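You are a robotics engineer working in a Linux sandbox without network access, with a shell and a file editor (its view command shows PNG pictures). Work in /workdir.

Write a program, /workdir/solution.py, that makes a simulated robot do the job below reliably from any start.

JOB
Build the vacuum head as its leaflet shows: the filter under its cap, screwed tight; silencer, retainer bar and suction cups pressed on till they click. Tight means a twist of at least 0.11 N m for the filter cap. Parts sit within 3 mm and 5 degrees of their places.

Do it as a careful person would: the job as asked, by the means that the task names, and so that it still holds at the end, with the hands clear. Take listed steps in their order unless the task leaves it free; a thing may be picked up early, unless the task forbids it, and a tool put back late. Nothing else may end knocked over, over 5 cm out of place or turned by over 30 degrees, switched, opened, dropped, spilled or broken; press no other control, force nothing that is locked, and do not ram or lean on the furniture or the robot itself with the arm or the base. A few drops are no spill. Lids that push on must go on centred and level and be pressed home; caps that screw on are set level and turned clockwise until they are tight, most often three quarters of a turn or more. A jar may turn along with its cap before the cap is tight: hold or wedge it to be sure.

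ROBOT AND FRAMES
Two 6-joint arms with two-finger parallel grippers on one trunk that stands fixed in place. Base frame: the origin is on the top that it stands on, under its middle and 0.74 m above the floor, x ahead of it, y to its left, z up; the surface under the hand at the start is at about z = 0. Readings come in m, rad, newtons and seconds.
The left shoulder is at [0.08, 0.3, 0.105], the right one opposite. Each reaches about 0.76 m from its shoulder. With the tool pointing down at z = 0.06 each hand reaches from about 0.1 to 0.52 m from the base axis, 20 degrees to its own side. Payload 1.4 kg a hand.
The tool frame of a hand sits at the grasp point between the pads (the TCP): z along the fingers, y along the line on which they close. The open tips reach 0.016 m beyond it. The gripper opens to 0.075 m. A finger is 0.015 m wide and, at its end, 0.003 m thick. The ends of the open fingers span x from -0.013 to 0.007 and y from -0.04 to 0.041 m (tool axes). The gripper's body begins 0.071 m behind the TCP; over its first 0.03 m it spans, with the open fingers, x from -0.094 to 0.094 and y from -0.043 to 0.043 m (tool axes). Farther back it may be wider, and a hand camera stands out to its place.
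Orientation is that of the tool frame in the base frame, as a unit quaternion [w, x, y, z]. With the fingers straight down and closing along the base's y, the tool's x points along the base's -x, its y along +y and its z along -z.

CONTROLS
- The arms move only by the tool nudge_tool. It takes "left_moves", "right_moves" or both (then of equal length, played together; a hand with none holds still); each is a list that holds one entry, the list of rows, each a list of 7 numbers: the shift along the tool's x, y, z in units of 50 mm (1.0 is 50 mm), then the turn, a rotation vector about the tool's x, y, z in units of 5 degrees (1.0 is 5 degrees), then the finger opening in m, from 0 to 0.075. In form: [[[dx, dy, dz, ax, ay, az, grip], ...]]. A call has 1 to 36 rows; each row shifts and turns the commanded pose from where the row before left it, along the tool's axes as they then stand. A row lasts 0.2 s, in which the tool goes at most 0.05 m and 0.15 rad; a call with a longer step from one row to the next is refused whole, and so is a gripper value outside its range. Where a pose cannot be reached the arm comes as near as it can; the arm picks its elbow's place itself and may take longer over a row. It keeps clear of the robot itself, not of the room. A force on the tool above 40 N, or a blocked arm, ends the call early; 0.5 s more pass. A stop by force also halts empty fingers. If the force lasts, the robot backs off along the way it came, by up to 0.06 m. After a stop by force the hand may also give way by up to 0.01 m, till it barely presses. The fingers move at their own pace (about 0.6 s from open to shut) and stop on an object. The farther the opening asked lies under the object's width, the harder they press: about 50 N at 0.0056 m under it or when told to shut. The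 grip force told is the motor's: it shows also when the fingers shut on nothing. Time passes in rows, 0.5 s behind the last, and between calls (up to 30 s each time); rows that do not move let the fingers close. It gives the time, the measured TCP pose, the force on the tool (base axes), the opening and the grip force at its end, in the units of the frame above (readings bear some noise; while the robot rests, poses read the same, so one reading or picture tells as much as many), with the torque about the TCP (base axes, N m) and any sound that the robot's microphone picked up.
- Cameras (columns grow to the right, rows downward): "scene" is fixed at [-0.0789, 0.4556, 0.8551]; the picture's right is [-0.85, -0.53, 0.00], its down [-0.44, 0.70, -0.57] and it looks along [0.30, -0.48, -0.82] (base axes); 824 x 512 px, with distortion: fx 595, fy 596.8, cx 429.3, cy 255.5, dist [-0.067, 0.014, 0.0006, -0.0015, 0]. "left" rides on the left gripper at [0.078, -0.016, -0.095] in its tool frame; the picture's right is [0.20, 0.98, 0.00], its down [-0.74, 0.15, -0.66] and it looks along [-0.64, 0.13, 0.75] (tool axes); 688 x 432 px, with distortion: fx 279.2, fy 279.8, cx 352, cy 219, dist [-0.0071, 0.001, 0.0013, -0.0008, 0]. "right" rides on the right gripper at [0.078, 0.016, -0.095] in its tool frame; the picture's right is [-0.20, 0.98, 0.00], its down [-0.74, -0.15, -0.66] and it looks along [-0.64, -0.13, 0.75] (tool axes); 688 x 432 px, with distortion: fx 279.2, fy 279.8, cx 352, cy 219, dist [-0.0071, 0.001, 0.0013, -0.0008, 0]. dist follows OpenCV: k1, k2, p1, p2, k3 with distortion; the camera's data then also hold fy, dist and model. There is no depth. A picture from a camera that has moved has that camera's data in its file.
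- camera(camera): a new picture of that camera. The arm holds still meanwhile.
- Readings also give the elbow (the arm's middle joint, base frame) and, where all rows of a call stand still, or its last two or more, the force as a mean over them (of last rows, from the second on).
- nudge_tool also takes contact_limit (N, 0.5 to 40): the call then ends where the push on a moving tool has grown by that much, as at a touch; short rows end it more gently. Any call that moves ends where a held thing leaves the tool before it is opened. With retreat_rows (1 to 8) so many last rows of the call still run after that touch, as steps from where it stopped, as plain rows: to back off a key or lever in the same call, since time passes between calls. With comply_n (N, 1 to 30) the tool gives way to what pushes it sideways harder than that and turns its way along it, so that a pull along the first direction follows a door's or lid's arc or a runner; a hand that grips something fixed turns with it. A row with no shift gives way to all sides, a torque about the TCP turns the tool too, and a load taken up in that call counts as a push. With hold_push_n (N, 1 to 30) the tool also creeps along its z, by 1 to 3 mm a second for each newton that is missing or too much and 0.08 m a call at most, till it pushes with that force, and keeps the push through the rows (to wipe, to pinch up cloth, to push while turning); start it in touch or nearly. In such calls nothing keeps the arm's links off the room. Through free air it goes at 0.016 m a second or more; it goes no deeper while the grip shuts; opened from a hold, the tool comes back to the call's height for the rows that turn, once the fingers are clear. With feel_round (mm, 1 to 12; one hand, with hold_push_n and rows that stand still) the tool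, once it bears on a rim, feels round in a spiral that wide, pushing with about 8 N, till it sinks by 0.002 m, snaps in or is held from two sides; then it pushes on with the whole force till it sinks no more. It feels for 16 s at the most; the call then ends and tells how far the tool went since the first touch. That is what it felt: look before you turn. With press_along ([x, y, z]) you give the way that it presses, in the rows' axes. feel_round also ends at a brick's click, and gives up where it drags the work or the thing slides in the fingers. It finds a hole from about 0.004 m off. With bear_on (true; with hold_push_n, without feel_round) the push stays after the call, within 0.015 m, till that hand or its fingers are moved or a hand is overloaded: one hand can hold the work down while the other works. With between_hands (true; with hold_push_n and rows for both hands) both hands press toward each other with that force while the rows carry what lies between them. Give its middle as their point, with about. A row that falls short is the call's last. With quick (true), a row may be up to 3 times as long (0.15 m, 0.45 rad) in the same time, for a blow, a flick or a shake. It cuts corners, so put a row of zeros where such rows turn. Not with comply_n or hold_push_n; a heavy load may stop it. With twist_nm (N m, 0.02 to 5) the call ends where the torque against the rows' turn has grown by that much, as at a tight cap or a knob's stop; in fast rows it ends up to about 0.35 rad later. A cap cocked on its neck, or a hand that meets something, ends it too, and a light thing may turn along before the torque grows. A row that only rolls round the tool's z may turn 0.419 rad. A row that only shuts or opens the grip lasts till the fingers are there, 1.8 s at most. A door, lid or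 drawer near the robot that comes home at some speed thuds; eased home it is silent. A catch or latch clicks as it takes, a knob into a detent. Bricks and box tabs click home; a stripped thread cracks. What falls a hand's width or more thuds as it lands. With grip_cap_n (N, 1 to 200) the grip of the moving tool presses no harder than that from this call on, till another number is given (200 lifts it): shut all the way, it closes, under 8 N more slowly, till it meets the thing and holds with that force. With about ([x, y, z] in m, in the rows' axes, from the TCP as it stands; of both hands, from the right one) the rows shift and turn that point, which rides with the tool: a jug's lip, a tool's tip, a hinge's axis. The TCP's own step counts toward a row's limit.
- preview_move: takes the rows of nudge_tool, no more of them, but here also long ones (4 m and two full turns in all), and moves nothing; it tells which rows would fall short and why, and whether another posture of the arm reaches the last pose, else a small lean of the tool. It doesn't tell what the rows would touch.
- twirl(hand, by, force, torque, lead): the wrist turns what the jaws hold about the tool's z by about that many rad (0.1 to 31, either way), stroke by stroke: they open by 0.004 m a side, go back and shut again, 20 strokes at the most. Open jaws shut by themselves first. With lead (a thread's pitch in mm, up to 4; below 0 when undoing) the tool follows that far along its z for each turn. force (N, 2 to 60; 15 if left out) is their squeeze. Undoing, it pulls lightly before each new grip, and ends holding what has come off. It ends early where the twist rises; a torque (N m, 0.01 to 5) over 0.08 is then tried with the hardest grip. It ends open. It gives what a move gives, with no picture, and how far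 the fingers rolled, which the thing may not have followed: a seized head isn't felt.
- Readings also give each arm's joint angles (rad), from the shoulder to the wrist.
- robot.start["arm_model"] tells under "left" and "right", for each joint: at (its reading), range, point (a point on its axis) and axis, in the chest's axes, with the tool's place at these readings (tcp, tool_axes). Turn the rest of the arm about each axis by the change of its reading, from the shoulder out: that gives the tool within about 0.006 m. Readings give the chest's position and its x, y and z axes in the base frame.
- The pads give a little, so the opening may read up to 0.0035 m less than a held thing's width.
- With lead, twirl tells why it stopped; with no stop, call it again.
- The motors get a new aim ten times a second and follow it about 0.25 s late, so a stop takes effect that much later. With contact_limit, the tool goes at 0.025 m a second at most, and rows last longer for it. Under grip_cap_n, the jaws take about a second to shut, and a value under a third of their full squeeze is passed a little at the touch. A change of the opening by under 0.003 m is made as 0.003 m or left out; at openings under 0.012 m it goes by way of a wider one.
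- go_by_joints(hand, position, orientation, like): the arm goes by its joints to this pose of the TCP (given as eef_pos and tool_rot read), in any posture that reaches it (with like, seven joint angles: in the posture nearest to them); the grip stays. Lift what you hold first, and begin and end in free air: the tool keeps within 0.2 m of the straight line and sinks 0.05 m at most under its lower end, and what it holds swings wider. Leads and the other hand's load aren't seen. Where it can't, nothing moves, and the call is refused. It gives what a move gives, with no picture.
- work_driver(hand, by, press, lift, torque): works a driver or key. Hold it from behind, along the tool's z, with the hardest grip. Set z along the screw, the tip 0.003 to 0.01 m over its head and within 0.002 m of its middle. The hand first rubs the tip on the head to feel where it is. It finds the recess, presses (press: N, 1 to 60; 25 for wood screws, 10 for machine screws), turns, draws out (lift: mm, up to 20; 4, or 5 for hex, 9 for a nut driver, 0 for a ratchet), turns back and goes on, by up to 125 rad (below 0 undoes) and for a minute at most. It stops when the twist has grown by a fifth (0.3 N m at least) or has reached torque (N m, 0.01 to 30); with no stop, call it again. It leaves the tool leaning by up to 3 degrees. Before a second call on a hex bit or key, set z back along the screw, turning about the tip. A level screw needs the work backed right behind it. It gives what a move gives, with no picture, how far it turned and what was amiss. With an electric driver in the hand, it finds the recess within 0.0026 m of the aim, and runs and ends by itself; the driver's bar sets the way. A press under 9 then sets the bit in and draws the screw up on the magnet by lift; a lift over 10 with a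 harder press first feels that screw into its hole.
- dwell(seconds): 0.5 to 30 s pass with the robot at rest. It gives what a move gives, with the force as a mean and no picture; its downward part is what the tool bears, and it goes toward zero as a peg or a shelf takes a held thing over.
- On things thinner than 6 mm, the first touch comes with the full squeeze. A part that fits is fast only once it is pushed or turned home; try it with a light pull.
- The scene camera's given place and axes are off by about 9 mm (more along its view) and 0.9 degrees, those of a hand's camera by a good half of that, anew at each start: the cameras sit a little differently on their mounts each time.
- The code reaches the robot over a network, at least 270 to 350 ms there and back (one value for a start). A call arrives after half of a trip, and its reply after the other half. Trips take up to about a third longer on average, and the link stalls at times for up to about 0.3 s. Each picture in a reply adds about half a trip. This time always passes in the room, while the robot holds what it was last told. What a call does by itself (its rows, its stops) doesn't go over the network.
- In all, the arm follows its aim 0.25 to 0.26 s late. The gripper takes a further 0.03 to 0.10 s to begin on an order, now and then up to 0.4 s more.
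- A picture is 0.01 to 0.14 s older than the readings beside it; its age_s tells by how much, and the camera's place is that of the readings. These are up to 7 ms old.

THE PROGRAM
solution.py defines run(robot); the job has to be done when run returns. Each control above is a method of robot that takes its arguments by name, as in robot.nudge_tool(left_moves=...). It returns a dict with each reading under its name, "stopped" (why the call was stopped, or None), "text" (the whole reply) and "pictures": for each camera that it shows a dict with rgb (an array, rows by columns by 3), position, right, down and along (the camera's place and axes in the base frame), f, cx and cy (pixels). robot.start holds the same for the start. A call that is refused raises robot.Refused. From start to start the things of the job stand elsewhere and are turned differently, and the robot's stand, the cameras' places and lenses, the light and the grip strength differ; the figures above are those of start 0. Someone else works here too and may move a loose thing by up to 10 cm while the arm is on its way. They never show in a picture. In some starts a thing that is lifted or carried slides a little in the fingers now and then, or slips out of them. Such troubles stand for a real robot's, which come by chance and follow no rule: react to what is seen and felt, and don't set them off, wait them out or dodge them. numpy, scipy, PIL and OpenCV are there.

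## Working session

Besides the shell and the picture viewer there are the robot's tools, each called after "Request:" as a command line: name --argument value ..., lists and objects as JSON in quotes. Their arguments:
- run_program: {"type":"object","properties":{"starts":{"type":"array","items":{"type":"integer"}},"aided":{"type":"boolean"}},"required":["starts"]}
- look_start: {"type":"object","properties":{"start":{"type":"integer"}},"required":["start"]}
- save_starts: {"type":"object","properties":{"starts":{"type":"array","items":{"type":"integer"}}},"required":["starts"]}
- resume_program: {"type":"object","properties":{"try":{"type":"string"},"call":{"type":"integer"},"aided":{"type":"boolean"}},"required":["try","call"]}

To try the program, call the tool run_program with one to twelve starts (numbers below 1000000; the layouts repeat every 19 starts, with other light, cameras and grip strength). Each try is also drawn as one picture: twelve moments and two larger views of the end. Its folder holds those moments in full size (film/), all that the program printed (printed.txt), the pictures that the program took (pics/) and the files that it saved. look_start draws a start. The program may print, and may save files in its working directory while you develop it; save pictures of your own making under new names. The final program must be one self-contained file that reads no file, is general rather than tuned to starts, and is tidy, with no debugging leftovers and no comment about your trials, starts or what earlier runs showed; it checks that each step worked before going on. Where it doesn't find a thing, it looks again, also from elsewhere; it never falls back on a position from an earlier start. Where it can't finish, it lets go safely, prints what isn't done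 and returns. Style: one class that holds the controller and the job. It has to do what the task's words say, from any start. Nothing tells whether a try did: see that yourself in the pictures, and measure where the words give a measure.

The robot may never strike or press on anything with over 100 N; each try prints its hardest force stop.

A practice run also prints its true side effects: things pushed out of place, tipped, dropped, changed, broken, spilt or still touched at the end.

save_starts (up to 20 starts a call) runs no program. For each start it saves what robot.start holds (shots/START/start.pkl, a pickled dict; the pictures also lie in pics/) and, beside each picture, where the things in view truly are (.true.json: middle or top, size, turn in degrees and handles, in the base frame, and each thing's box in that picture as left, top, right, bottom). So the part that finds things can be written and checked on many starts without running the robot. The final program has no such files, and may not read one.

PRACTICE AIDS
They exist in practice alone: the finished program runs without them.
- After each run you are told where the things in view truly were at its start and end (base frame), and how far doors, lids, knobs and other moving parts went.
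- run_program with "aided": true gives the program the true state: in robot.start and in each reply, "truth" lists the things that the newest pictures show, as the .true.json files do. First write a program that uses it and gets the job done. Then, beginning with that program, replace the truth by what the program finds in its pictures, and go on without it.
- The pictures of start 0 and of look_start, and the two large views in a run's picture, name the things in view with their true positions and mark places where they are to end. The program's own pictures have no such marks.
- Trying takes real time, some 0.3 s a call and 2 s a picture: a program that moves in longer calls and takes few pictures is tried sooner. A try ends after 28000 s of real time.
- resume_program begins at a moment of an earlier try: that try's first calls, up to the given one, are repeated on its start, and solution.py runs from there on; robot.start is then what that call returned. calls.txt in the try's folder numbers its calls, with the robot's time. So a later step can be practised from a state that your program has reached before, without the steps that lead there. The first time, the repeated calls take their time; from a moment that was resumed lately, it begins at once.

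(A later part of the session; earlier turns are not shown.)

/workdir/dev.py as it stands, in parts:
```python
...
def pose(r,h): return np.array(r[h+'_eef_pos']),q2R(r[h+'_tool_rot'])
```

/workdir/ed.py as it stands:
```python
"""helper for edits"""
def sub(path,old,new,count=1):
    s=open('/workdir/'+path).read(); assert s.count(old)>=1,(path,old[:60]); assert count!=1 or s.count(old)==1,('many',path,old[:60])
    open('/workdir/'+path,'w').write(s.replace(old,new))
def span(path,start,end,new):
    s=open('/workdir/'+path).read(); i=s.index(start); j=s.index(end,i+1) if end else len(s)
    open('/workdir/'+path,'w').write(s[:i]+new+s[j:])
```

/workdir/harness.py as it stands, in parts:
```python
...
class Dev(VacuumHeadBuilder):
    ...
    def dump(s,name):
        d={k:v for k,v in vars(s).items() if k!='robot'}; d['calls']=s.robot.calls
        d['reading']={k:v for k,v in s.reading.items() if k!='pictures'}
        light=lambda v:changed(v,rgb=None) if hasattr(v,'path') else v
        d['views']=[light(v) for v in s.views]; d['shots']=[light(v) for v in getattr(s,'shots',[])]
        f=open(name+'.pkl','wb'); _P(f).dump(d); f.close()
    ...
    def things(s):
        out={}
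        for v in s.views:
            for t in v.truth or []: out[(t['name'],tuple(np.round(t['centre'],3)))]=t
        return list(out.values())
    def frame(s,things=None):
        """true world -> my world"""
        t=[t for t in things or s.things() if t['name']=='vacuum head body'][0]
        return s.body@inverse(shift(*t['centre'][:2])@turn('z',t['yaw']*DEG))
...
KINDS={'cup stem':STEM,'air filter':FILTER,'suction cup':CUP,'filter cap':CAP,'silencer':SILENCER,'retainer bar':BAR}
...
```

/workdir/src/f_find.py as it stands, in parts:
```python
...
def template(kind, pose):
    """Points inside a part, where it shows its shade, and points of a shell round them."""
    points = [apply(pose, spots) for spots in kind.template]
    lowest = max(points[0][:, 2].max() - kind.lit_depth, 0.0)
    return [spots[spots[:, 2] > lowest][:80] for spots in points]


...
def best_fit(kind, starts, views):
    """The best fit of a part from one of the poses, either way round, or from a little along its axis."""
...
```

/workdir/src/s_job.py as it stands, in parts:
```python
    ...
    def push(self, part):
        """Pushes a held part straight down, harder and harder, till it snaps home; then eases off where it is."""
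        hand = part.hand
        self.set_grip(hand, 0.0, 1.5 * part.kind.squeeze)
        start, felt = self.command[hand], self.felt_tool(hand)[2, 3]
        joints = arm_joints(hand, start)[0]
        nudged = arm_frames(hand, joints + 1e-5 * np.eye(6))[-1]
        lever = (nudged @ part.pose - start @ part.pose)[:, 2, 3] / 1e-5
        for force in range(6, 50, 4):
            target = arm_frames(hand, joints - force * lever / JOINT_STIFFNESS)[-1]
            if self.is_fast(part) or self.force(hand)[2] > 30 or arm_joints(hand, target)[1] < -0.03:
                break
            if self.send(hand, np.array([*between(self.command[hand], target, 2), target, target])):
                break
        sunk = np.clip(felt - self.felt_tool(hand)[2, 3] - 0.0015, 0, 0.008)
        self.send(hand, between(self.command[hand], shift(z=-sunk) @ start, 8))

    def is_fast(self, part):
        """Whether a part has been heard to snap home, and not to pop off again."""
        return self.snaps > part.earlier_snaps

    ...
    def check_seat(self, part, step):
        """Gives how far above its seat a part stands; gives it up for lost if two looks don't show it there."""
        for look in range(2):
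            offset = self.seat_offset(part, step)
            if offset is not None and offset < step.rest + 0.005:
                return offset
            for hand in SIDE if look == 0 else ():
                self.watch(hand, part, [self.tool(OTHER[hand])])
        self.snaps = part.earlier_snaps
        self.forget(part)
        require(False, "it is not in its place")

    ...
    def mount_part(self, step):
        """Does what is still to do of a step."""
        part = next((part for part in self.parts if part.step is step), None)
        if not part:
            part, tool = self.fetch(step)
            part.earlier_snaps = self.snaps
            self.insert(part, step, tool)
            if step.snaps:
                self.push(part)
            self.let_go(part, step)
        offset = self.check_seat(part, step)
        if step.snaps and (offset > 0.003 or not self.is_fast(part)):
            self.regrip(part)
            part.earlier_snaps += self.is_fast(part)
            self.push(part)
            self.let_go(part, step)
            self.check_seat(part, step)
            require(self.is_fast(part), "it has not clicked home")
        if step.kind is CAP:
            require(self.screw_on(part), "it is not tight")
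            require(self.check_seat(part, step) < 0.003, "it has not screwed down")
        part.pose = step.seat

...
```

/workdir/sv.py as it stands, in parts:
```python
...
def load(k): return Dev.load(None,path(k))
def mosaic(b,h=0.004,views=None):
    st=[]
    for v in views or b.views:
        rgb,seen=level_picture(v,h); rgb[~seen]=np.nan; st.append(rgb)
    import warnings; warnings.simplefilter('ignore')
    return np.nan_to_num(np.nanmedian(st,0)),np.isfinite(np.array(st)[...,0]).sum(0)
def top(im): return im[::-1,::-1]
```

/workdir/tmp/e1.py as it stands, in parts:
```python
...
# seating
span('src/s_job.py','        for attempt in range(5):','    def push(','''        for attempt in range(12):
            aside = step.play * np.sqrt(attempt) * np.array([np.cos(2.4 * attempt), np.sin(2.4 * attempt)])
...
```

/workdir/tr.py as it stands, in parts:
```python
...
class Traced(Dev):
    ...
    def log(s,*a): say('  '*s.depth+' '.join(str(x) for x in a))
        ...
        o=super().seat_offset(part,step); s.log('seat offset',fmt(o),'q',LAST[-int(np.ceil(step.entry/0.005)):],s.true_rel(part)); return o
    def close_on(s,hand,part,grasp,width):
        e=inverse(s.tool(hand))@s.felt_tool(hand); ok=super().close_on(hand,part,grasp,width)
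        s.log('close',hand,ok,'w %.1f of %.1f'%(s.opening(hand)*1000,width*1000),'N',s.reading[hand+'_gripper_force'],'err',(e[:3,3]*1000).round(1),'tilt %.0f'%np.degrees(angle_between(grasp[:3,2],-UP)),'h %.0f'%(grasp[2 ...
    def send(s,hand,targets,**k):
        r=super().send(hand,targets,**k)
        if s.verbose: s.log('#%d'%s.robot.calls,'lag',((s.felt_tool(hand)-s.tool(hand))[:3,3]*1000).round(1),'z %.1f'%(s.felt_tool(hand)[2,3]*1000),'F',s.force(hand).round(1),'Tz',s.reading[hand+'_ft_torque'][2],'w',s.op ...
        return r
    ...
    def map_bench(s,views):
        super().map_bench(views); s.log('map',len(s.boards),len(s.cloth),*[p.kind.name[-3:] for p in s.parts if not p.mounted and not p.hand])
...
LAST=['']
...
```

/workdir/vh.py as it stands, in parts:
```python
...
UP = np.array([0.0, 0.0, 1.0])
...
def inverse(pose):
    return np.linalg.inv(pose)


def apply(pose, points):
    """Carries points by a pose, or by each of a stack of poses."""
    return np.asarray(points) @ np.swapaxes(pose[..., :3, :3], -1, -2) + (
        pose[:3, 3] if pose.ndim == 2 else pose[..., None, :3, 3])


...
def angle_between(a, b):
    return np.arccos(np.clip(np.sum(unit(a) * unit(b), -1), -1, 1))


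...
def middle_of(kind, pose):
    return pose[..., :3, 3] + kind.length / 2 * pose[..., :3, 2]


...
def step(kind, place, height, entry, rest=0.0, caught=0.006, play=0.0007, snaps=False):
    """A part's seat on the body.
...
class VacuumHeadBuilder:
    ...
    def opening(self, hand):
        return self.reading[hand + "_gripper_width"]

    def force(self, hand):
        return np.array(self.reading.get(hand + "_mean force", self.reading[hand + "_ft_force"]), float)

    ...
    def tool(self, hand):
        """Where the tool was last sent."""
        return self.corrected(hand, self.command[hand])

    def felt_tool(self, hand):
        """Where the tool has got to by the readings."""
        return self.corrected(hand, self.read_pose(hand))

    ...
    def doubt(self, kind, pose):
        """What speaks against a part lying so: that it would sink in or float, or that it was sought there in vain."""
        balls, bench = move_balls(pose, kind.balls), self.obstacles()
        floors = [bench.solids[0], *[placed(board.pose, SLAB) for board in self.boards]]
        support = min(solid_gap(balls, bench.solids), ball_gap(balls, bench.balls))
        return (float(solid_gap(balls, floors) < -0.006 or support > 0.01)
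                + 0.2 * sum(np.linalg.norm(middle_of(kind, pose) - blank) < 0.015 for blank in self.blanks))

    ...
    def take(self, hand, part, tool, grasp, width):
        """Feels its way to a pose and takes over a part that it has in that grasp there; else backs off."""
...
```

```bash
cd /workdir; cat src/f_find.py; cat harness.py exp.py dev.py sv.py lg.sh; cat t39.py t41.py t25.py
```

```text
# ---------------------------------------------------------------- finding things

VOXEL = 0.004
VOXELS = np.stack(np.meshgrid(np.arange(0.08, 0.56, VOXEL), np.arange(-0.56, 0.56, VOXEL),
                              np.arange(VOXEL / 2, 0.072, VOXEL), indexing="ij"), -1).astype(np.float32)
# Shades are logarithms of lightness, of red over green and of yellow over blue, all relative to the table's.
SHADES = {"filter": (0.55, 0.05, 0.06), "filter cap": (-0.42, -0.5, 0.11), "silencer": (-0.75, 0.0, 0.0),
          "stem": (-0.4, 0.22, 0.95), "retainer bar": (-0.24, 0.78, 0.8), "suction cup": (-0.43, -0.44, -0.72),
          "teal": (-0.28, -0.42, -0.19), "table": (0.0, 0.0, 0.0), "plate": (-0.64, -0.1, -0.2)}
TO_SHADE = np.array([[1 / 3, 1, 0.5], [1 / 3, -1, 0.5], [1 / 3, 0, -1]], np.float32)


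def pixel_weights(view):
    """How much every fourth pixel tells about the bench: nothing if it shows a blocker, most if it looks down."""
    eye, pixels = view.pose[:3, 3], np.dstack(np.meshgrid(*(np.arange(2, size, 4) for size in view.rgb.shape[1::-1])))
    rays = np.dstack([(pixels - view.centre) / view.focal, np.ones(pixels.shape[:2])]) @ view.pose[:3, :3].T
    floor = eye + rays * (0.008 - eye[2]) / np.minimum(rays[..., 2:], -0.05)
    covered = hidden(floor.reshape(-1, 3), eye, view.blockers).reshape(floor.shape[:2]).astype(np.uint8)
    return np.maximum(-unit(rays)[..., 2] - 0.25, 0) * (cv2.dilate(covered, np.ones((3, 3))) == 0)


def with_shades(views):
    """Yields the views of one camera with each pixel's lightness and the number of its nearest shade."""
    pictures = [np.log(view.rgb + np.float32(12)) @ TO_SHADE for view in views]
    cast = np.median([picture[::8, ::8] for picture in pictures], (0, 1, 2))
    for view, picture in zip(views, pictures):
        shades = picture - cast
        grey = (np.abs(shades[2::4, 2::4, 1:]).max(-1) < 0.1) & (pixel_weights(view) > 0.2)
        shades[..., 0] -= np.median(shades[2::4, 2::4, 0][grey]) if grey.any() else 0
        light = np.clip(shades[..., 0], -0.5, 0.5)
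        around = cv2.medianBlur(np.uint8(np.clip(shades[2::4, 2::4, 0] * 100 + 128, 0, 255)), 25)
        shades[..., 0] -= np.maximum(cv2.resize((around - np.float32(128)) / 100, light.shape[::-1]), -0.3)
        distances = [(shades - np.float32(shade)) ** 2 @ np.float32([0.15, 1, 1]) for shade in SHADES.values()]
        yield changed(view, light=light, shades=np.argmin(distances, 0).astype(np.uint8))


def vote(views):
    """For each shade, the share of the views that show it at each voxel; under "light", the mean lightness."""
    points = VOXELS.reshape(-1, 3)
    sums = np.zeros((len(points), len(SHADES) + 2), np.float32)
    for view in views:
        pixels = project(view, points)
        seen = np.flatnonzero(inside(view, pixels))
        column, row = np.rint(pixels[seen]).astype(int).T
        weight = pixel_weights(view)[row // 4, column // 4]
        sums[seen, view.shades[row, column]] += weight
        sums[seen, -2] += weight * view.light[row, column]
        sums[seen, -1] += weight
    shares = (sums[:, :-1] / (sums[:, -1:] + 0.3)).T.reshape(-1, *VOXELS.shape[:3])
    return dict(zip([*SHADES, "light"], shares))


def voxel_values(volume, points):
    cells = np.clip(np.rint((points - VOXELS[0, 0, 0]) / VOXEL).astype(int), 0, np.array(volume.shape) - 1)
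    return volume[cells[..., 0], cells[..., 1], cells[..., 2]]


def carved(volume, solids, margin):
    """The volume with nothing left in and near the solids."""
    volume, cells = volume.copy(), np.nonzero(volume)
    volume[cells] *= outside(solids, VOXELS[cells], margin)
    return volume


def nearest_views(views, point, count):
    """The views that show a point best."""
    seen = [view for view in views if inside(view, project(view, point), 12)
            and not hidden(point[None], view.pose[:3, 3], view.blockers)[0]]
    return sorted(seen, key=lambda view: np.linalg.norm(view.pose[:3, 3] - point))[:count]


def find_leaflets(votes):
    """The half-space behind the leaflets, from their bright lower edge."""
    poses = np.array([shift(x) @ turn("z", yaw * DEG) for x in np.arange(0.38, 0.55, 0.002) for yaw in range(-5, 6)])
    front, behind = (voxel_values(votes["light"], apply(poses, corners(xs, np.arange(-0.4, 0.4, 0.01), [0])))
                     for xs in ([-0.004, -0.008], [0.002, 0.006]))
    return placed(poses[(behind - front).sum(1).argmax()], np.array([[-0.82, 0.0, 0.572, -0.002]]))


def find_cloth(votes, leaflets):
    """Solids round the folded shirts, which are teal or as yellow as brass."""
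    layer = ((votes["stem"] + votes["teal"])[..., 5] > 0.6) & outside([leaflets], VOXELS[..., 5, :])
    layer = cv2.morphologyEx(cv2.morphologyEx(layer.astype(np.uint8), cv2.MORPH_CLOSE, np.ones((3, 3))),
                             cv2.MORPH_OPEN, np.ones((9, 9)))
    count, patches = cv2.connectedComponents(layer)
    flats = [VOXELS[patches == k, 0, :2] for k in range(1, count)]
    return [hull(np.vstack([np.c_[flat, np.full(len(flat), z)] for z in (-0.01, 0.028)]))
            for flat in flats if len(flat) * VOXEL ** 2 > 0.003]


def find_boards(votes, views, solids):
    """The boards that show outside the solids, found by their bright labels and their outlines."""
    points = np.dstack([GRID, np.full(GRID.shape[:2], 0.007)])
    light = voxel_values(votes["light"], points)
    detail = np.clip(light - cv2.blur(light, (25, 25)), -0.2, 0.2) * outside(solids, points, 0.005)
    label = [(x, -0.062) for x in np.arange(-0.05, 0.051, 0.01)]
    edges = [(x, y) for x in (-0.103, 0.103) for y in (-0.05, 0, 0.05)] + [(x, -0.073) for x, _ in label[::2]]
    boards, kinds = [], [STEM_BOARD, CUP_BOARD]
    while kinds:
        guesses = best_placements(lambda angle: 1.5 * gathered(detail, label, angle) - gathered(
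            detail, edges + kinds[0].dark_spots, angle), np.arange(0, 360, 3) * DEG, 4)
        fits = [(fit_outline(nearest_views(views, guess[:3, 3] + 0.01 * UP, 6), kind.outline, guess @ turn("z", yaw),
                             [0.005, 0.005, 0.001, 0.005, 0.005, 0.05], (8, 5, 3, 2), wobble=0.0007), k)
                for guess, yaw, (k, kind) in product(guesses, (0, np.pi), enumerate(kinds))]
        fit, k = max(fits, key=lambda pair: pair[0].quality)
        if fit.quality < 0.45:
            break
        boards.append(Record(kind=kinds.pop(k), pose=level(fit.pose, 0.0)))
        detail *= outside([placed(boards[-1].pose, SLAB)], points)
    return boards


def resting_poses(kind):
    """The ways in which a part may stand, lie or lean on the table or a board, its middle over the origin."""
    attitudes, bases = turn("z", np.arange(0, 180, 6) * DEG), (0, 0.007, 0.014)
    if kind.round:
        attitudes, bases = np.concatenate([
            turn("z", np.arange(0, 360 if tilt % 180 else 1, 15) * DEG) @ turn("x", tilt * DEG)
            for tilt in (0, 60, 75, 90, 105, 120, 180) if tilt <= 90 or not kind.two_ended]), (0, 0.009)
    poses = attitudes @ shift(z=-kind.length / 2)
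    balls = move_balls(poses, kind.balls)
    return np.concatenate([shift(z=base - (balls[..., 2] - balls[..., 3]).min(1)) @ poses for base in bases])


def template(kind, pose):
    """Points inside a part, where it shows its shade, and points of a shell round them."""
    points = [apply(pose, spots) for spots in kind.template]
    lowest = max(points[0][:, 2].max() - kind.lit_depth, 0.0)
    return [spots[spots[:, 2] > lowest][:80] for spots in points]


def template_scores(share, kind, poses):
    """For each pose, shifted to each column of voxels, by how much the votes inside exceed those round it."""
    rim, (rows, columns, _) = 22, share.shape
    padded = np.pad(np.moveaxis(share, 2, 0), [(0, 2), (rim, rim), (rim, rim)])
    scores = np.zeros((len(poses), rows, columns), np.float32)
    for score, pose in zip(scores, poses):
        for points, sign in zip(template(kind, pose), (1, -1)):
            cells = np.rint(points / VOXEL + [rim, rim, -0.5]).astype(int)
            score += sign * sum(padded[z, x:x + rows, y:y + columns] for x, y, z in cells) / len(cells)
    return scores


def painted(view, kind):
    """The view with the pixels of the kind's shade in a colour that fits its look, and all others grey."""
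    colour = np.uint8(128 + 120 * (kind.look if kind.look.any() else BRIGHT))
    rgb = np.where((view.shades == list(SHADES).index(kind.name))[..., None], colour, np.uint8(128))
    return changed(view, rgb=cv2.GaussianBlur(rgb, (0, 0), 1.2))


def best_fit(kind, starts, views):
    """The best fit of a part from one of the poses, either way round, or from a little along its axis."""
    masks = [painted(view, kind) for view in views]

    def refined(pose, rough=True):
        lean = 0.02 if abs(pose[2, 2]) > 0.99 else 0.2
        spread = [0.005, 0.005, 0.004, lean, lean, 0.2]
        if rough:
            pose = fit_part(masks, kind, pose, np.eye(4), spread, 0.0007, (10, 6, 4)).pose
        return fit_part(views, kind, pose, np.eye(4), spread, 0.0007, (4, 3, 2))

    ways = [np.eye(4), shift(z=kind.length) @ turn("x", np.pi)][:1 if kind.two_ended else 2]
    fits = [refined(pose @ way) for pose, way in product(starts, ways)]
    best = max(fits, key=lambda fit: fit.quality)
    if best.quality < 0.8:
        fits += [refined(best.pose @ way @ shift(z=along * MM), False)
                 for way, along in product(ways, (-14, -10, -6, -3, 0, 3, 6, 10, 14))]
        fits.append(refined(max(fits, key=lambda fit: fit.quality * fit.count).pose, False))
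    most = max(fit.count for fit in fits)
    return max(fits, key=lambda fit: fit.quality * (fit.count / max(most, 1)) ** 0.3)


def find_parts(kind, share, views, count, doubt):
    """The poses of up to count parts of a kind, from the votes for its shade, the views and the doubt of a pose."""
    attitudes = resting_poses(kind)
    scores, columns = template_scores(share, kind, attitudes), VOXELS[..., 0, :2]
    found = []
    for _ in range(count + 4):
        if scores.max() < 0.1 or sum(merit > 1.15 for merit, _ in found) == count:
            break
        near = np.linalg.norm(columns - columns.reshape(-1, 2)[scores.max(0).argmax()], axis=-1) < 0.013
        poses = shift(*columns[near][scores[:, near].argmax(1)].T) @ attitudes
        starts = []
        for pose in poses[np.argsort(-scores[:, near].max(1) - (np.abs(poses[:, 2, 2]) > 0.99))]:
            if all(abs(pose[:3, 2] @ other[:3, 2]) < 0.85 for other in starts):
                starts.append(pose)
        scores[:, near] = 0
        seen = nearest_views(views, middle_of(kind, starts[0]), 7)
        fit = best_fit(kind, starts[:4], seen)
        inner, shell = template(kind, fit.pose)
        if not len(inner) or len(seen) < 2:
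            continue
        peak = voxel_values(share, inner).mean() - voxel_values(share, shell).mean()
        merit = fit.quality + peak - doubt(fit.pose)
        if fit.quality > 0.45 and peak > 0.15 and merit > 0.85:
            found.append((merit, fit.pose))
            share = carved(share, [placed(fit.pose, solid) for solid in kind.solids], 0.002)
            scores[:, np.linalg.norm(columns[..., None, :] - inner[::4, :2], axis=-1).min(-1) < 0.008] = 0
    return [pose for _, pose in sorted(found, key=lambda pair: -pair[0])[:count]]
"""dev subclass with dump / load and truth access"""
import sys; sys.path.insert(0,'/workdir')
from dev import *
from vh import *
import vh
COUNT=[0]
def fill(v):
    if v.rgb is None:
        fs=sorted((f for f in os.listdir(v.path[0]+'/pics') if f.endswith('png') and not f.startswith('000')),key=lambda f:int(f.split('_')[0]))
        f=fs[v.path[1]]; assert v.hand in f
        v.rgb=cv2.GaussianBlur(cv2.imread(v.path[0]+'/pics/'+f)[...,::-1].copy(),(0,0),0.6)
    return v
class Dev(VacuumHeadBuilder):
    def photograph(s,hand):
        v=super().photograph(hand); v.truth=getattr(s.robot,'truth',None); v.call=s.robot.calls
        s.shots=getattr(s,'shots',[]); s.shots.append(v); v.path=(os.getcwd(),COUNT[0]); COUNT[0]+=1
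        for o in s.shots[:-6]:
            if o.rgb is not None and not any(o is w for w in s.views): o.rgb=None
        return v
    def dump(s,name):
        d={k:v for k,v in vars(s).items() if k!='robot'}; d['calls']=s.robot.calls
        d['reading']={k:v for k,v in s.reading.items() if k!='pictures'}
        light=lambda v:changed(v,rgb=None) if hasattr(v,'path') else v
        d['views']=[light(v) for v in s.views]; d['shots']=[light(v) for v in getattr(s,'shots',[])]
        f=open(name+'.pkl','wb'); _P(f).dump(d); f.close()
    @classmethod
    def load(cls,robot,path):
        d=_U(open('/workdir/runs/'+path+'.pkl','rb')).load()
        if robot is None: robot=Record(start=d['reading'],calls=0)
        b=cls(robot); robot.calls=d.pop('calls'); vars(b).update(d)
        for v in b.views+getattr(b,'shots',[]):
            if isinstance(getattr(v,'path',0),str): v.path=(os.path.dirname(os.path.dirname(v.path)),[w.call for w in b.shots].index(v.call))
        for v in b.views: fill(v)
        if hasattr(robot,'r'): b.shots=[]
        return b
    def things(s):
        out={}
        for v in s.views:
            for t in v.truth or []: out[(t['name'],tuple(np.round(t['centre'],3)))]=t
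        return list(out.values())
    def frame(s,things=None):
        """true world -> my world"""
        t=[t for t in things or s.things() if t['name']=='vacuum head body'][0]
        return s.body@inverse(shift(*t['centre'][:2])@turn('z',t['yaw']*DEG))
    def from_truth(s):
        F=s.frame(); s.parts=[]; s.boards=[]; s.cloth=[]
        for t in s.things():
            T=F@shift(*t['centre'])@turn('z',t.get('yaw',0)*DEG); n=t['name']
            if n in KINDS:
                k=KINDS[n]; P=T@turn('x',t['tilt']*DEG)@shift(z=-k.length/2)
                if k.round:
                    vs=[v for v in s.views if inside(v,project(v,T[:3,3]),12) and not hidden(T[None,:3,3],v.pose[:3,3],v.blockers)[0] and np.linalg.norm(v.pose[:3,3]-T[:3,3])<0.33]
                    st=[P] if t['tilt'] in(0,180) else [T@turn('z',a*DEG)@turn('x',t['tilt']*DEG)@shift(z=-k.length/2) for a in range(0,360,15)]
                    P=max((fit_outline(vs[:6],k.outline,p,[.004]*3+[.1,.1,.001],(8,6,4,3,2,2)) for p in st),key=lambda f:f.quality).pose
                    P=axis_pose(P[:3,3],P[:3,2])
                s.parts.append(Record(kind=k,pose=P,hand=None,mounted=False))
            elif 'board' in n: s.boards.append(Record(kind=STEM_BOARD if 'stem' in n else CUP_BOARD,pose=level(T,0)))
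            elif 'shirt' in n: s.cloth.append(placed(shift(*T[:2,3]),hull(corners([-.13,.13],[-.095,.095],[0,.025]))))
KINDS={'cup stem':STEM,'air filter':FILTER,'suction cup':CUP,'filter cap':CAP,'silencer':SILENCER,'retainer bar':BAR}
import copyreg
class _P(pickle.Pickler):
    def persistent_id(s,o):
        if isinstance(o,Record):
            for n in ('STEM','FILTER','CUP','CAP','SILENCER','BAR','STEM_BOARD','CUP_BOARD'):
                if o is getattr(vh,n): return n
< truncated lines 267-290 >
...() if not any(l.startswith(k) for k in ('time','left_','right_','chest','left joints','right joints'))]
    say('#%d'%b.robot.calls,tag,'at',rel.round(1),'cmd-felt',((C-T)[:3,3]*1000).round(1),'F',r[hand+'_ft_force'],r.get(hand+'_mean force',''),'T',r[hand+'_ft_torque'],'w',r[hand+'_gripper_width'],r[hand+'_gripper_force'],'t',r['time'],'|',r['stopped'],extra)
def truth_of(b,name,near):
    F=b.frame(b.things()); best=None
    for t in b.robot.truth or []:
        if t['name']==name:
            p=apply(F,t['centre'])
            if best is None or np.linalg.norm(p-near)<np.linalg.norm(best[0]-near): best=(p,t)
    if best: say('   truth',name,(apply(inverse(b.body),best[0])*1000).round(1),{k:v for k,v in best[1].items() if k not in('name','box','size')})
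NAME={k.name:n for n,k in KINDS.items()}
def shot(b,hand,part):
    v=b.photograph(hand); truth_of(b,NAME[part.kind.name],b.part_pose(part)[:3,3]); return v
def part_of(b,kind,near=None):
    ps=[p for p in b.parts if p.kind is kind and not p.mounted]
    return ps[0] if near is None else min(ps,key=lambda p:np.linalg.norm(p.pose[:2,3]-near))
def refit(b,part,views):
    f=fit_outline(views,part.kind.outline,part.pose,[.003]*3+[.03,.03,.001 if part.kind.round else .05],(6,4,3,2,2))
    say('   refit',(to_step(inverse(part.pose)@f.pose)*[1000,1000,1000,57,57,57]).round(1),'q %.2f'%f.quality,f.count); return f
def pick(b,hand,part,a,g,squeeze=20,room=0.012):
    G=part.kind.turns[a]@part.kind.grasps.poses[g]; w=part.kind.grasps.widths[g]
    say('pick',part.kind.name,hand,'G',(part.kind.grasps.poses[g][:3,3]*1000).round(1),'tilt %.0f'%np.degrees(np.arctan2(part.kind.grasps.poses[g][0,2],-part.kind.grasps.poses[g][2,2])))
    if b.grip[hand]<0.07: b.set_grip(hand,0.075)
    assert b.travel(hand,part.pose@G@shift(z=-0.06))
    v=shot(b,hand,part); f=refit(b,part,[v])
    if f.quality>0.5: part.pose=f.pose
    b.set_grip(hand,w+room)
    b.slide(hand,part.pose@G@shift(z=-0.02),0.02,rest=0); b.slide(hand,part.pose@G,0.008); rep(b,hand,'down')
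    b.set_grip(hand,0,squeeze); rep(b,hand,'shut')
    part.pose=inverse(b.felt_tool(hand))@part.pose; part.hand=hand; b.held[hand]=part
    b.slide(hand,shift(z=0.03)@b.tool(hand)); rep(b,hand,'up')
def inhand(b,hand,part,v):
    f=fit_outline([v],part.kind.outline,v.tool@part.pose,[.002]*3+[.03,.03,.001 if part.kind.round else .03],(6,4,3,2,2))
    new=inverse(v.tool)@f.pose; say('   inhand',((new-part.pose)[:3,3]*1000).round(1),'axis',(new-part.pose)[:3,2].round(3),'q %.2f'%f.quality,f.count); return new
def watch(b,hand,point,avoid=None):
    bench=b.obstacles(); other=b.other_balls(hand); o=OTHER[hand]; To=b.tool(o)
    C=np.array([hand_pose(point,h*DEG,pi*DEG)@shift(-0.02,0,-d) for h,pi,d in product(range(-180,180,15),(15,30,45,60),(0.06,0.09,0.12,0.15))])
    C=C[b.slack(hand,C)>0.04]; C=C[b.clearance(hand,C,0.075,bench,other=other)>0.025]
    eye=(C@b.mount[hand])[:,:3,3]; sol=[placed(To,s) for s in hand_shape(o,20).solids]
    free=np.array([not hidden(np.array([point]),e,sol)[0] for e in eye])
    sc=-np.linalg.norm(eye-point,axis=1)*8+np.abs(unit(eye-point)@To[:3,1])+2*free
    return b.travel(hand,C[sc.argmax()])
def over(b,hand,part,goal,rise,a,g):
    """carry to rise above the goal, correct by own picture"""
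    T=goal@part.kind.turns[a]@part.kind.grasps.poses[g]
    assert b.travel(hand,shift(z=rise+0.012)@T)
    return T
def aim(b,hand,part,goal_body,rise,off=(0,0)):
    v=shot(b,hand,part); fb=b.track_body(v); say('   body',(to_step(inverse(b.body)@fb.pose)*[1000,1000,1000,57,57,57]).round(1),'q %.2f'%fb.quality,fb.count)
    new=inhand(b,hand,part,v)
    goal=(fb.pose if fb.quality>0.6 else b.body)@goal_body; now=v.tool@part.pose
    d=goal[:3,3]+rise*UP+np.r_[off,0]-now[:3,3]; b.slide(hand,shift(*d)@b.tool(hand),0.008); rep(b,hand,'aimed')
def release(b,hand,part,w,goal_body=None):
    b.set_grip(hand,w+0.008); rep(b,hand,'open')
    part.pose=goal_body; part.mounted=True; part.hand=None; b.held[hand]=None
    b.slide(hand,b.tool(hand)@shift(z=-0.04)); rep(b,hand,'back')
def best(b,hand,part,goal,rise,mask=None):
    Tp,Sp=b.grasp_scores(hand,part,part.pose,0.03,0.012); Tq,Sq=b.grasp_scores(hand,part,goal,rise,0.006)
    S=Sp.max(0)+Sq.max(0)
    if mask is not None: S=np.where(mask,S,-np.inf)
    g=S.argmax(); say('best',S[g]); assert np.isfinite(S[g]); return Sp[:,g].argmax(),Sq[:,g].argmax(),g
def down(b,hand,d,stride=0.002,tag='',**k):
    s=b.slide(hand,shift(z=-d)@b.tool(hand),stride,rest=0 if k else 2,**k); rep(b,hand,'down %.1f %s %s'%(d*1000,k,tag)); return s
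def session(robot,src,f,name='s'):
    robot=Log(robot); b=Dev.load(robot,src)
    if not b.parts: b.from_truth(); b.leaflets=np.array([[-0.85,0,0.53,0.85*0.47]])
    try: f(b)
    except Exception: say(traceback.format_exc())
    say('calls',robot.calls); b.dump(name); robot.save()
def aim2(b,hand,part,gb,rise):
    o=OTHER[hand]; b.set_grip(o,0.075) if b.grip[o]<0.07 else 0
    ok=b.watch(o,b.part_pose(part)[:3,3],part,b.tool(hand)[:3,1])
    v=b.anchored_view(hand); truth_of(b,NAME[part.kind.name],b.part_pose(part)[:3,3]); w=b.anchored_view(o)
    for vs in ([v],[v,w]):
        f=b.fit_held(part,vs); say('   held',len(vs),[x.anchored for x in vs],((f.pose-part.pose)[:3,3]*1000).round(1),(f.pose-part.pose)[:3,2].round(3),'q %.2f'%f.quality,f.count,'-> middle',(apply(inverse(b.body)@v.tool@f.pose,[0,0,part.kind.length/2])*1000).round(1))
    part.pose=f.pose; c=b.robot.calls
    v=b.line_up(part,shift(z=rise)@b.body@gb,v); P=inverse(b.body)@v.tool@part.pose
    say('   lined up',(b.robot.calls-c)//2,((P-gb)[:3,3]*1000).round(2),P[:3,2].round(3)); truth_of(b,NAME[part.kind.name],b.part_pose(part)[:3,3]); rep(b,hand,'aimed')
def handover_plan(b,giver,part,taker_scores,n=4000):
    taker=OTHER[giver]; K=part.kind; Gs=K.grasps
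    Tg=inverse(part.pose); sg=hand_shape(giver,round(b.opening(giver)/MM))
    idx=np.flatnonzero(np.isfinite(taker_scores)); T=(K.turns[:,None]@Gs.poses[idx]).reshape(-1,4,4); gi=np.tile(idx,len(K.turns)); gaps=np.zeros(len(T)); big=np.zeros(len(T))
    for w in np.unique(Gs.widths[gi]):
        m=Gs.widths[gi]==w; st=hand_shape(taker,round((w+0.012)/MM)); rel=part.pose@T[m]
        gaps[m]=np.minimum(solid_gap(move_balls(rel,st.edges),sg.solids),solid_gap(move_balls(inverse(rel),sg.edges),st.solids))
        big[m]=np.min([solid_gap(move_balls(rel,st.camera),sg.solids),solid_gap(move_balls(inverse(rel),sg.camera),st.solids),ball_gap(move_balls(rel,st.camera),sg.camera),solid_gap(move_balls(rel,st.edges),sg.solids[4:])],0)
    sc=np.where((gaps>0.003)&(big>0.02),taker_scores[gi]+np.minimum(gaps,0.008)/0.004+np.minimum(big,0.05)/0.025,-np.inf)
    order=[k for k in np.argsort(-sc)[:60] if np.isfinite(sc[k])]; say('relative configs',np.isfinite(sc).sum())
    rng=np.random.default_rng(1); H=shift(rng.uniform(0.2,0.38,n),rng.uniform(-0.1,0.1,n),rng.uniform(0.13,0.22,n)); H[:,:3,:3]=Rotation.random(n,random_state=1).as_matrix()
    s1=arm_joints(giver,H@Tg)[1]; H=H[s1>0.1]; s1=s1[s1>0.1]; out=[]
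    for k in order:
        s=np.minimum(s1,np.minimum(arm_joints(taker,H@T[k])[1],arm_joints(taker,H@T[k]@shift(z=-0.04))[1]))
        for j in np.argsort(-s)[:4]:
            if s[j]>0.12: out.append((sc[k]+min(s[j],0.4)*3,k,j))
    bench=b.obstacles()
    for s,k,j in sorted(out,reverse=True):
        A,B=H[j]@Tg,H[j]@T[k]
        ga=b.clearance(giver,A[None],b.opening(giver),bench)[0]; gb_=b.clearance(taker,np.array([B,B@shift(z=-0.04)]),0.06,bench).min()
        la,lb=link_balls(giver,arm_joints(giver,A)[0]),link_balls(taker,arm_joints(taker,B)[0])
        if min(ga,gb_)>0.02 and ball_gap(la,lb)>0.03:
            G=Gs.poses[gi[k]]; say('handover at',H[j][:3,3],H[j][:3,2],'gap',gaps[k],big[k],'taker G',(G[:3,3]*1000).round(1),'tilt %.0f'%np.degrees(np.arctan2(G[0,2],-G[2,2])),'angle between tools %.0f'%np.degrees(angle_between(A[:3,2],B[:3,2])))
            return A,T[k],gi[k]
def handover(b,giver,part,plan,squeeze=25):
    A,T,g=plan; taker=OTHER[giver]; w=part.kind.grasps.widths[g]
    assert b.travel(giver,A); rep(b,giver,'giver')
    assert b.travel(taker,b.part_pose(part)@T@shift(z=-0.06))
    v=shot(b,giver,part); u=shot(b,taker,part)
    f=b.fit_held(part,[v,u]); say('   held',((f.pose-part.pose)[:3,3]*1000).round(1),(f.pose-part.pose)[:3,2].round(3),'q %.2f'%f.quality,f.count)
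    f=refit(b,Record(kind=part.kind,pose=b.part_pose(part)),[b.shaded(u,part)]); P=f.pose
    b.set_grip(taker,w+0.012)
    b.slide(taker,P@T@shift(z=-0.02),0.02,rest=0); rep(b,taker,'near'); b.slide(taker,P@T,0.008); rep(b,taker,'at'); rep(b,giver,'giver')
    shot(b,taker,part); shot(b,giver,part)
    b.set_grip(taker,0,squeeze); rep(b,taker,'shut'); rep(b,giver,'giver')
    part.pose=inverse(b.felt_tool(taker))@P; part.hand=taker; b.held[taker]=part; b.held[giver]=None
    b.set_grip(giver,b.opening(giver)+0.014); b.slide(giver,b.tool(giver)@shift(z=-0.05)); rep(b,giver,'giver back'); rep(b,taker,'taker')
def via_handover(b,giver,part,gb,rise,squeeze=25):
    taker=OTHER[giver]; K=part.kind; Tp,Sp=b.grasp_scores(giver,part,part.pose,0.03,0.012); Tq,Sq=b.grasp_scores(taker,part,b.body@gb,rise,0.006)
    S=Sp.max(0)-K.grasps.poses[:,2,3]/0.012+1.0*K.grasps.poses[:,2,2]; old=part.pose; op=b.reading[giver+'_gripper_width']
    for g in np.argsort(-S)[:20]:
        part.pose=inverse(K.grasps.poses[g]); b.reading=dict(b.reading); b.reading[giver+'_gripper_width']=K.grasps.widths[g]; part.hand=giver
        plan=handover_plan(b,giver,part,Sq.max(0)); part.hand=None
        if plan: break
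    part.pose=old; b.reading[giver+'_gripper_width']=op
    pick(b,giver,part,Sp[:,g].argmax(),g,squeeze)
    plan=handover_plan(b,giver,part,Sq.max(0)); handover(b,giver,part,plan,squeeze)
    return Sq[:,plan[2]].argmax(),plan[2]
def jac(hand,q,point):
    T=arm_frames(hand,q)[-1]; U=arm_frames(hand,q+1e-5*np.eye(6))[-1]
    return np.c_[(apply(U,[point])[:,0]-apply(T,point))/1e-5,Rotation.from_matrix(U[:,:3,:3]@T[:3,:3].T).as_rotvec()/1e-5].T
KP=np.array([400,400,200,30,30,30.])
def ff(b,h,base,point,F,K=KP):
    q=arm_joints(h,base)[0]; return arm_frames(h,q+jac(h,q,point)[:3].T@F/K)[-1]
def jrep(b,h):
    r=b.reading; qc=arm_joints(h,b.command[h])[0]; qa=np.delete(r[h+'_joint angles'],2); qa=arm_joints(h,b.read_pose(h))[0]
    tau=jac(h,qa,np.zeros(3)).T@np.r_[b.force(h),r[h+'_ft_torque']]; say('      dq',((qa-qc)*1000).round(1),'tau',tau.round(2))
"""development helpers: logging wrapper around robot"""
import numpy as np, pickle, time, os, sys, traceback
from kin import *
np.set_printoptions(precision=4,suppress=True,linewidth=200)
_out=open('out.txt','a') if os.getcwd().startswith('/workdir/runs') else None
def say(*a): print(*a,file=_out,flush=True)
class Log:
    def __init__(s,robot,calls=0):
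        s.r=robot; s.log=[('start',{},s.strip(robot.start))]; s.start=robot.start; s.Refused=robot.Refused; s.last=dict(robot.start); s.calls=calls; s.truth=robot.start.get('truth')
    def strip(s,r):
        r=dict(r); r['pictures']={}
        return r
    def __getattr__(s,name):
        f=getattr(s.r,name)
        def call(**k):
            s.calls+=1
            r=f(**k); s.log.append((name,k,s.strip(r)))
            if 'left_eef_pos' in r: s.last=r
            if r.get('truth'): s.truth=r['truth']
            return r
        return call
    def save(s): pickle.dump(s.log,open('log.pkl','wb'))
def pose(r,h): return np.array(r[h+'_eef_pos']),q2R(r[h+'_tool_rot'])
from harness import *
def path(k): s=95+k; return '%s_start%d/survey'%('022' if s<=100 else '023' if s<=107 else '024',s)
def load(k): return Dev.load(None,path(k))
def mosaic(b,h=0.004,views=None):
    st=[]
    for v in views or b.views:
        rgb,seen=level_picture(v,h); rgb[~seen]=np.nan; st.append(rgb)
    import warnings; warnings.simplefilter('ignore')
    return np.nan_to_num(np.nanmedian(st,0)),np.isfinite(np.array(st)[...,0]).sum(0)
def top(im): return im[::-1,::-1]
#!/bin/bash
# short log of a run
grep -v ' lag \[' runs/$1/out.txt | grep -v ' watch ' | grep -v ' lower ' | grep -v ' insert ' | grep -v ' mount_part ' | cut -c1-${2:-170}
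from harness import *
b=Dev.load(None,'029_start3/s11'); step=STEPS[11]
part,hand,G,w,room=b.choose_pick(b.loose_parts(CUP),step)
tool=shift(z=0.03)@part.pose@G; b.command[hand]=b.as_read(hand,tool); part.hand,part.pose,part.width=hand,inverse(G),w; b.held[hand]=part; b.reading[hand+'_gripper_width']=0.0145
b.command[OTHER[hand]]=hand_pose((0.22,0.42*SIDE[OTHER[hand]],0.17),0.4*SIDE[OTHER[hand]],10*DEG)
tools,scores=b.seating_scores(hand,part,step,b.present_grasp(part)); print(hand,scores.T.round(1)); T=tools[scores.argmax(),0]; goal=shift(z=step.entry+3*HOVER)@T
ends=np.array([b.tool(hand),goal]); q=arm_joints(hand,ends)[0]; print(q.round(2),b.slack(hand,ends),ends[:,:3,3])
J=np.linspace(*q,15); P=arm_frames(hand,J)[-1]
print(b.clearance(hand,P,0.0145,b.obstacles(),b.load_balls(hand),b.other_balls(hand))*1000,b.slack(hand,P),P[:,2,3])
print([len(w) for w in islice(b.routes(hand,goal),3)])
from harness import *
import time
b=Dev.load(None,'029_start8/s2'); e=Dev.load(None,'029_start8/end')
_f=vh.best_fit
def bf(kind,starts,views):
    f=_f(kind,starts,views)
    if kind is SILENCER: print('   cand',(middle_of(kind,f.pose)*1000).round(),'tilt %.0f q%.2f/%d'%(np.degrees(np.arccos(f.pose[2,2])),f.quality,f.count),'low %.0f'%(move_balls(f.pose,kind.balls)[:,2].min()*1000),len(views))
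    return f
vh.best_fit=bf
for lo,hi in ((348,414),(642,714),(962,1026)):
    vs=[fill(v) for v in e.shots if lo<=v.call<=hi]
    for v in vs: b.locate(v)
    b.map_bench(vs); print(lo,[(middle_of(p.kind,p.pose)*1000).round() for p in b.parts if p.kind is SILENCER])
    for v in vs: v.rgb=None
from sv import *
import time
for k in eval(sys.argv[1]):
    b=load(k); t0=time.process_time(); b.parts=[]; F=b.frame(); T=b.things()
    b.map_bench(b.views)
    print('==',k,'t %.0f'%(time.process_time()-t0),'cloth',len(b.cloth),end='')
    for o in b.boards:
        t=[t for t in T if t['name']==('stem board' if o.kind is STEM_BOARD else 'cup board')][0]
        e=to_step(inverse(F@shift(*t['centre'][:2])@turn('z',t['yaw']*DEG))@o.pose); print('  ',t['name'],(e[:2]*1000).round(),'%.1f'%np.degrees(e[5]),max(o.quality),end='')
    print()
    for n,kind in KINDS.items():
        fits=[p.fit for p in b.parts if p.kind is kind]; tr=[t for t in T if t['name']==n]; out=[]
        for f in fits:
            m=middle_of(kind,f.pose); t=min(tr,key=lambda t:np.linalg.norm(apply(F,np.array(t['centre']))-m)); d=np.linalg.norm(apply(F,np.array(t['centre']))-m)*1000
            tilt=np.degrees(np.arccos(np.clip(f.pose[2,2],-1,1)))
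            out.append('%s q%.2f s%.2f p%.2f d%.0f t%d/%d'%('OK' if d<3.5 and abs(tilt-t['tilt'])<6 else 'xx',f.quality,f.support,f.peak,d,tilt,t['tilt']))
        if any(o[:2]=='xx' for o in out) or len(out)<len(tr) or kind.name in sys.argv[2:] or min(f.quality+f.peak for f in fits)<1.2: print('   %-12s'%kind.name,' | '.join(out))
    b.views=[]; b.dump('tmp/map%d'%k)
```

```bash
cd /workdir; cat > tmp/e2.py <<'EOF'
from ed import *
J='src/s_job.py'
sub(J,'''        start, felt = self.command[hand], self.felt_tool(hand)[2, 3]
        joints''','''        start, felt, heard = self.command[hand], self.felt_tool(hand)[2, 3], self.snaps
        joints''')
sub(J,"if self.is_fast(part) or self.force(hand)[2] > 30","if self.snaps > heard or self.force(hand)[2] > 30")
sub(J,"        self.snaps = part.earlier_snaps\n","")
sub(J,"            if step.snaps:\n                self.push(part)","            if step.snaps and not self.is_fast(part):\n                self.push(part)")
sub(J,"            part.earlier_snaps += self.is_fast(part)\n","")
F='src/f_find.py'
sub(F,'''        fit = best_fit(kind, starts[:4], seen)
        inner, shell = template(kind, fit.pose)
        if not len(inner) or len(seen) < 2:
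            continue
''','''        if len(seen) < 2:
            continue
        fit = best_fit(kind, starts[:4], seen)
        inner, shell = template(kind, fit.pose)
        if not len(inner):
            continue
''')
EOF
PYTHONPATH=. python3 tmp/e2.py; python3 build.py
python3 - <<'EOF'
import numpy as np
c=np.zeros((0,0)); print(np.c_[np.unravel_index(c.argsort(None), c.shape)])
EOF
python3 - <<'EOF'
import re
s=open('/workdir/tr.py').read()
a=s.index("    def close_on"); b=s.index("    def send")
s=s[:a]+'''    def take(s,hand,part,tool,grasp,width):
        ok=super().take(hand,part,tool,grasp,width); e=inverse(tool)@s.felt_tool(hand)
        s.log('take',hand,ok,'w %.1f of %.1f'%(s.opening(hand)*1000,width*1000),'N',s.reading[hand+'_gripper_force'],'err',(e[:3,3]*1000).round(1),'tilt %.0f'%np.degrees(angle_between(tool[:3,2],-UP)),'h %.0f'%(tool[2,3]*1000),LAST[-1]); return ok
'''+s[b:]
open('/workdir/tr.py','w').write(s)
EOF
cat > t25.py <<'EOF'
from sv import *
import time
for k in eval(sys.argv[1]):
    b=load(k); t0=time.process_time(); b.parts=[]; b.blanks=[]; F=b.frame(); T=b.things()
    b.map_bench(b.views)
    print('==',k,'t %.0f'%(time.process_time()-t0),'cloth',len(b.cloth),'boards',len(b.boards),'parts',len(b.parts),end='')
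    for n,kind in KINDS.items():
        ps=[p for p in b.parts if p.kind is kind]; tr=[t for t in T if t['name']==n]; out=[]
        for p in ps:
            m=middle_of(kind,p.pose); t=min(tr,key=lambda t:np.linalg.norm(apply(F,np.array(t['centre']))-m)); d=np.linalg.norm(apply(F,np.array(t['centre']))-m)*1000
            tilt=np.degrees(np.arccos(np.clip(p.pose[2,2],-1,1)))
            ok=d<3.5 and (abs(tilt-t['tilt'])<6 or kind.two_ended and abs(180-tilt-t['tilt'])<6)
            if not ok: out.append('xx d%.0f t%d/%d'%(d,tilt,t['tilt']))
        if out or len(ps)<len(tr): print('   %-12s'%kind.name,len(ps),' | '.join(out),end='')
    print(flush=True)
    b.views=[]; b.dump('tmp/map%d'%k)
EOF
export OMP_NUM_THREADS=1 OPENBLAS_NUM_THREADS=1
(python3 t25.py 'range(0,10)' > tmp/d0.txt 2>&1 &  python3 t25.py 'range(10,19)' > tmp/d1.txt 2>&1; wait); cat tmp/d0.txt tmp/d1.txt
```

```text
[]
== 0 t 22 cloth 2 boards 2 parts 12
== 1 t 24 cloth 2 boards 2 parts 12
== 2 t 22 cloth 2 boards 2 parts 12
== 3 t 27 cloth 3 boards 2 parts 12
== 4 t 36 cloth 2 boards 2 parts 12
== 5 t 33 cloth 2 boards 2 parts 12
== 6 t 24 cloth 2 boards 2 parts 12
== 7 t 24 cloth 2 boards 2 parts 12
== 8 t 22 cloth 2 boards 2 parts 12
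== 9 t 22 cloth 2 boards 2 parts 12
== 10 t 24 cloth 2 boards 2 parts 12
== 11 t 48 cloth 2 boards 2 parts 12
== 12 t 41 cloth 2 boards 2 parts 12
== 13 t 20 cloth 2 boards 2 parts 12
== 14 t 23 cloth 2 boards 2 parts 12
== 15 t 76 cloth 1 boards 2 parts 12   stem         4 xx d98 t77/0
== 16 t 21 cloth 2 boards 2 parts 12
== 17 t 22 cloth 2 boards 2 parts 12
== 18 t 19 cloth 2 boards 2 parts 12
```

```bash
cd /workdir; cat > t44.py <<'EOF'
from sv import *
k=int(sys.argv[1]); b=load(k); b.parts=[]; b.blanks=[]; F=b.frame(); T=b.things()
for t in T: print(t['name'],(apply(F,np.array(t['centre']))*1000).round(),t.get('tilt'),t.get('size'))
_f=vh.best_fit
def bf(kind,starts,views):
    f=_f(kind,starts,views)
    if kind is STEM: print('   cand',(middle_of(kind,f.pose)*1000).round(),'tilt %.0f q%.2f/%d'%(np.degrees(np.arccos(f.pose[2,2])),f.quality,f.count),'doubt',b.doubt(kind,f.pose),len(views))
    return f
vh.best_fit=bf
b.map_bench(b.views)
for p in b.parts: print(p.kind.name,(middle_of(p.kind,p.pose)*1000).round())
im,n=mosaic(b); cv2.imwrite('tmp/m.png',cv2.resize(top(im).astype(np.uint8)[...,::-1],None,fx=2,fy=2))
EOF
export OMP_NUM_THREADS=1 OPENBLAS_NUM_THREADS=1; python3 t44.py 15
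```

```text
vacuum head body [196. 133.  39.] 0 [0.17, 0.14, 0.077]
cup stem [196. 437.  37.] 0 [0.017, 0.017, 0.053]
cup stem [281. 251.  27.] 0 [0.017, 0.017, 0.053]
cup stem [287. 472.  27.] 0 [0.017, 0.017, 0.053]
cup stem [209. 258.  27.] 0 [0.017, 0.017, 0.053]
air filter [243. -60.  25.] 0 [0.018, 0.018, 0.034]
retainer bar [261. 366.  20.] 0 [0.134, 0.032, 0.011]
suction cup [119.   0.  12.] 180 [0.021, 0.021, 0.024]
suction cup [239. -19.  20.] 0 [0.021, 0.021, 0.024]
suction cup [296.   6.  12.] 0 [0.021, 0.021, 0.024]
suction cup [ 327. -146.   12.] 0 [0.021, 0.021, 0.024]
filter cap [ 231. -141.   25.] 90 [0.034, 0.034, 0.041]
silencer [ 267. -178.   32.] 0 [0.02, 0.02, 0.045]
teal t-shirt [ 314. -374.   11.] None None
stem board [226. 365.  13.] 0 [0.2, 0.14, 0.026]
box leaflet [ 569. -301.  133.] 0 [0.42, 0.193, 0.265]
cup board [ 234. -115.   10.] 0 [0.2, 0.14, 0.02]
yellow t-shirt [246. 625.  11.] None None
   cand [280. 252.  27.] tilt 0 q0.90/399 doubt 0.0 7
   cand [207. 258.  27.] tilt 0 q0.89/514 doubt 0.0 7
   cand [285. 474.  27.] tilt 1 q0.83/489 doubt 0.0 7
   cand [362. 550.  11.] tilt 80 q0.38/471 doubt 0.0 7
   cand [ 420. -559.    3.] tilt 92 q0.13/545 doubt 0.0 7
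   cand [ 410. -559.    3.] tilt 67 q0.18/494 doubt 1.0 7
   cand [ 465. -554.   15.] tilt 1 q0.09/638 doubt 1.0 7
   cand [ 452. -553.    2.] tilt 80 q0.10/560 doubt 1.0 7
   cand [196. 430.   6.] tilt 147 q0.48/359 doubt 1.0 7
   cand [ 392. -554.   13.] tilt 179 q0.07/661 doubt 1.0 7
   cand [ 473. -560.    5.] tilt 53 q0.11/588 doubt 1.0 7
   cand [ 461. -558.   16.] tilt 51 q0.11/516 doubt 0.0 7
   cand [362. 552. -11.] tilt 83 q0.37/516 doubt 1.0 7
   cand [328. 513.   6.] tilt 100 q0.24/305 doubt 0.0 5
   cand [ 361. -552.   16.] tilt 133 q0.11/405 doubt 0.0 4
   cand [ 422. -550.    6.] tilt 122 q0.09/464 doubt 1.0 6
   cand [240. 521.  -0.] tilt 77 q0.29/352 doubt 1.0 4
   cand [ 362. -546.    7.] tilt 55 q0.09/534 doubt 1.0 6
   cand [475. 411.   9.] tilt 92 q0.42/643 doubt 0.0 7
   cand [299. 405.  17.] tilt 77 q0.54/390 doubt 0.0 4
   cand [502. 433.   8.] tilt 83 q0.39/485 doubt 0.0 6
   cand [510. 473.   1.] tilt 73 q0.39/411 doubt 1.0 6
   cand [498. 510.  16.] tilt 108 q0.63/185 doubt 0.0 4
retainer bar [259. 367.  20.]
filter cap [ 231. -141.   25.]
suction cup [297.   7.  12.]
suction cup [120.  -1.  13.]
suction cup [ 327. -146.   11.]
suction cup [239. -19.  20.]
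stem [280. 252.  27.]
stem [207. 258.  27.]
stem [285. 474.  27.]
silencer [ 268. -178.   30.]
filter [244. -59.  25.]
stem [159. 525.  17.]
```

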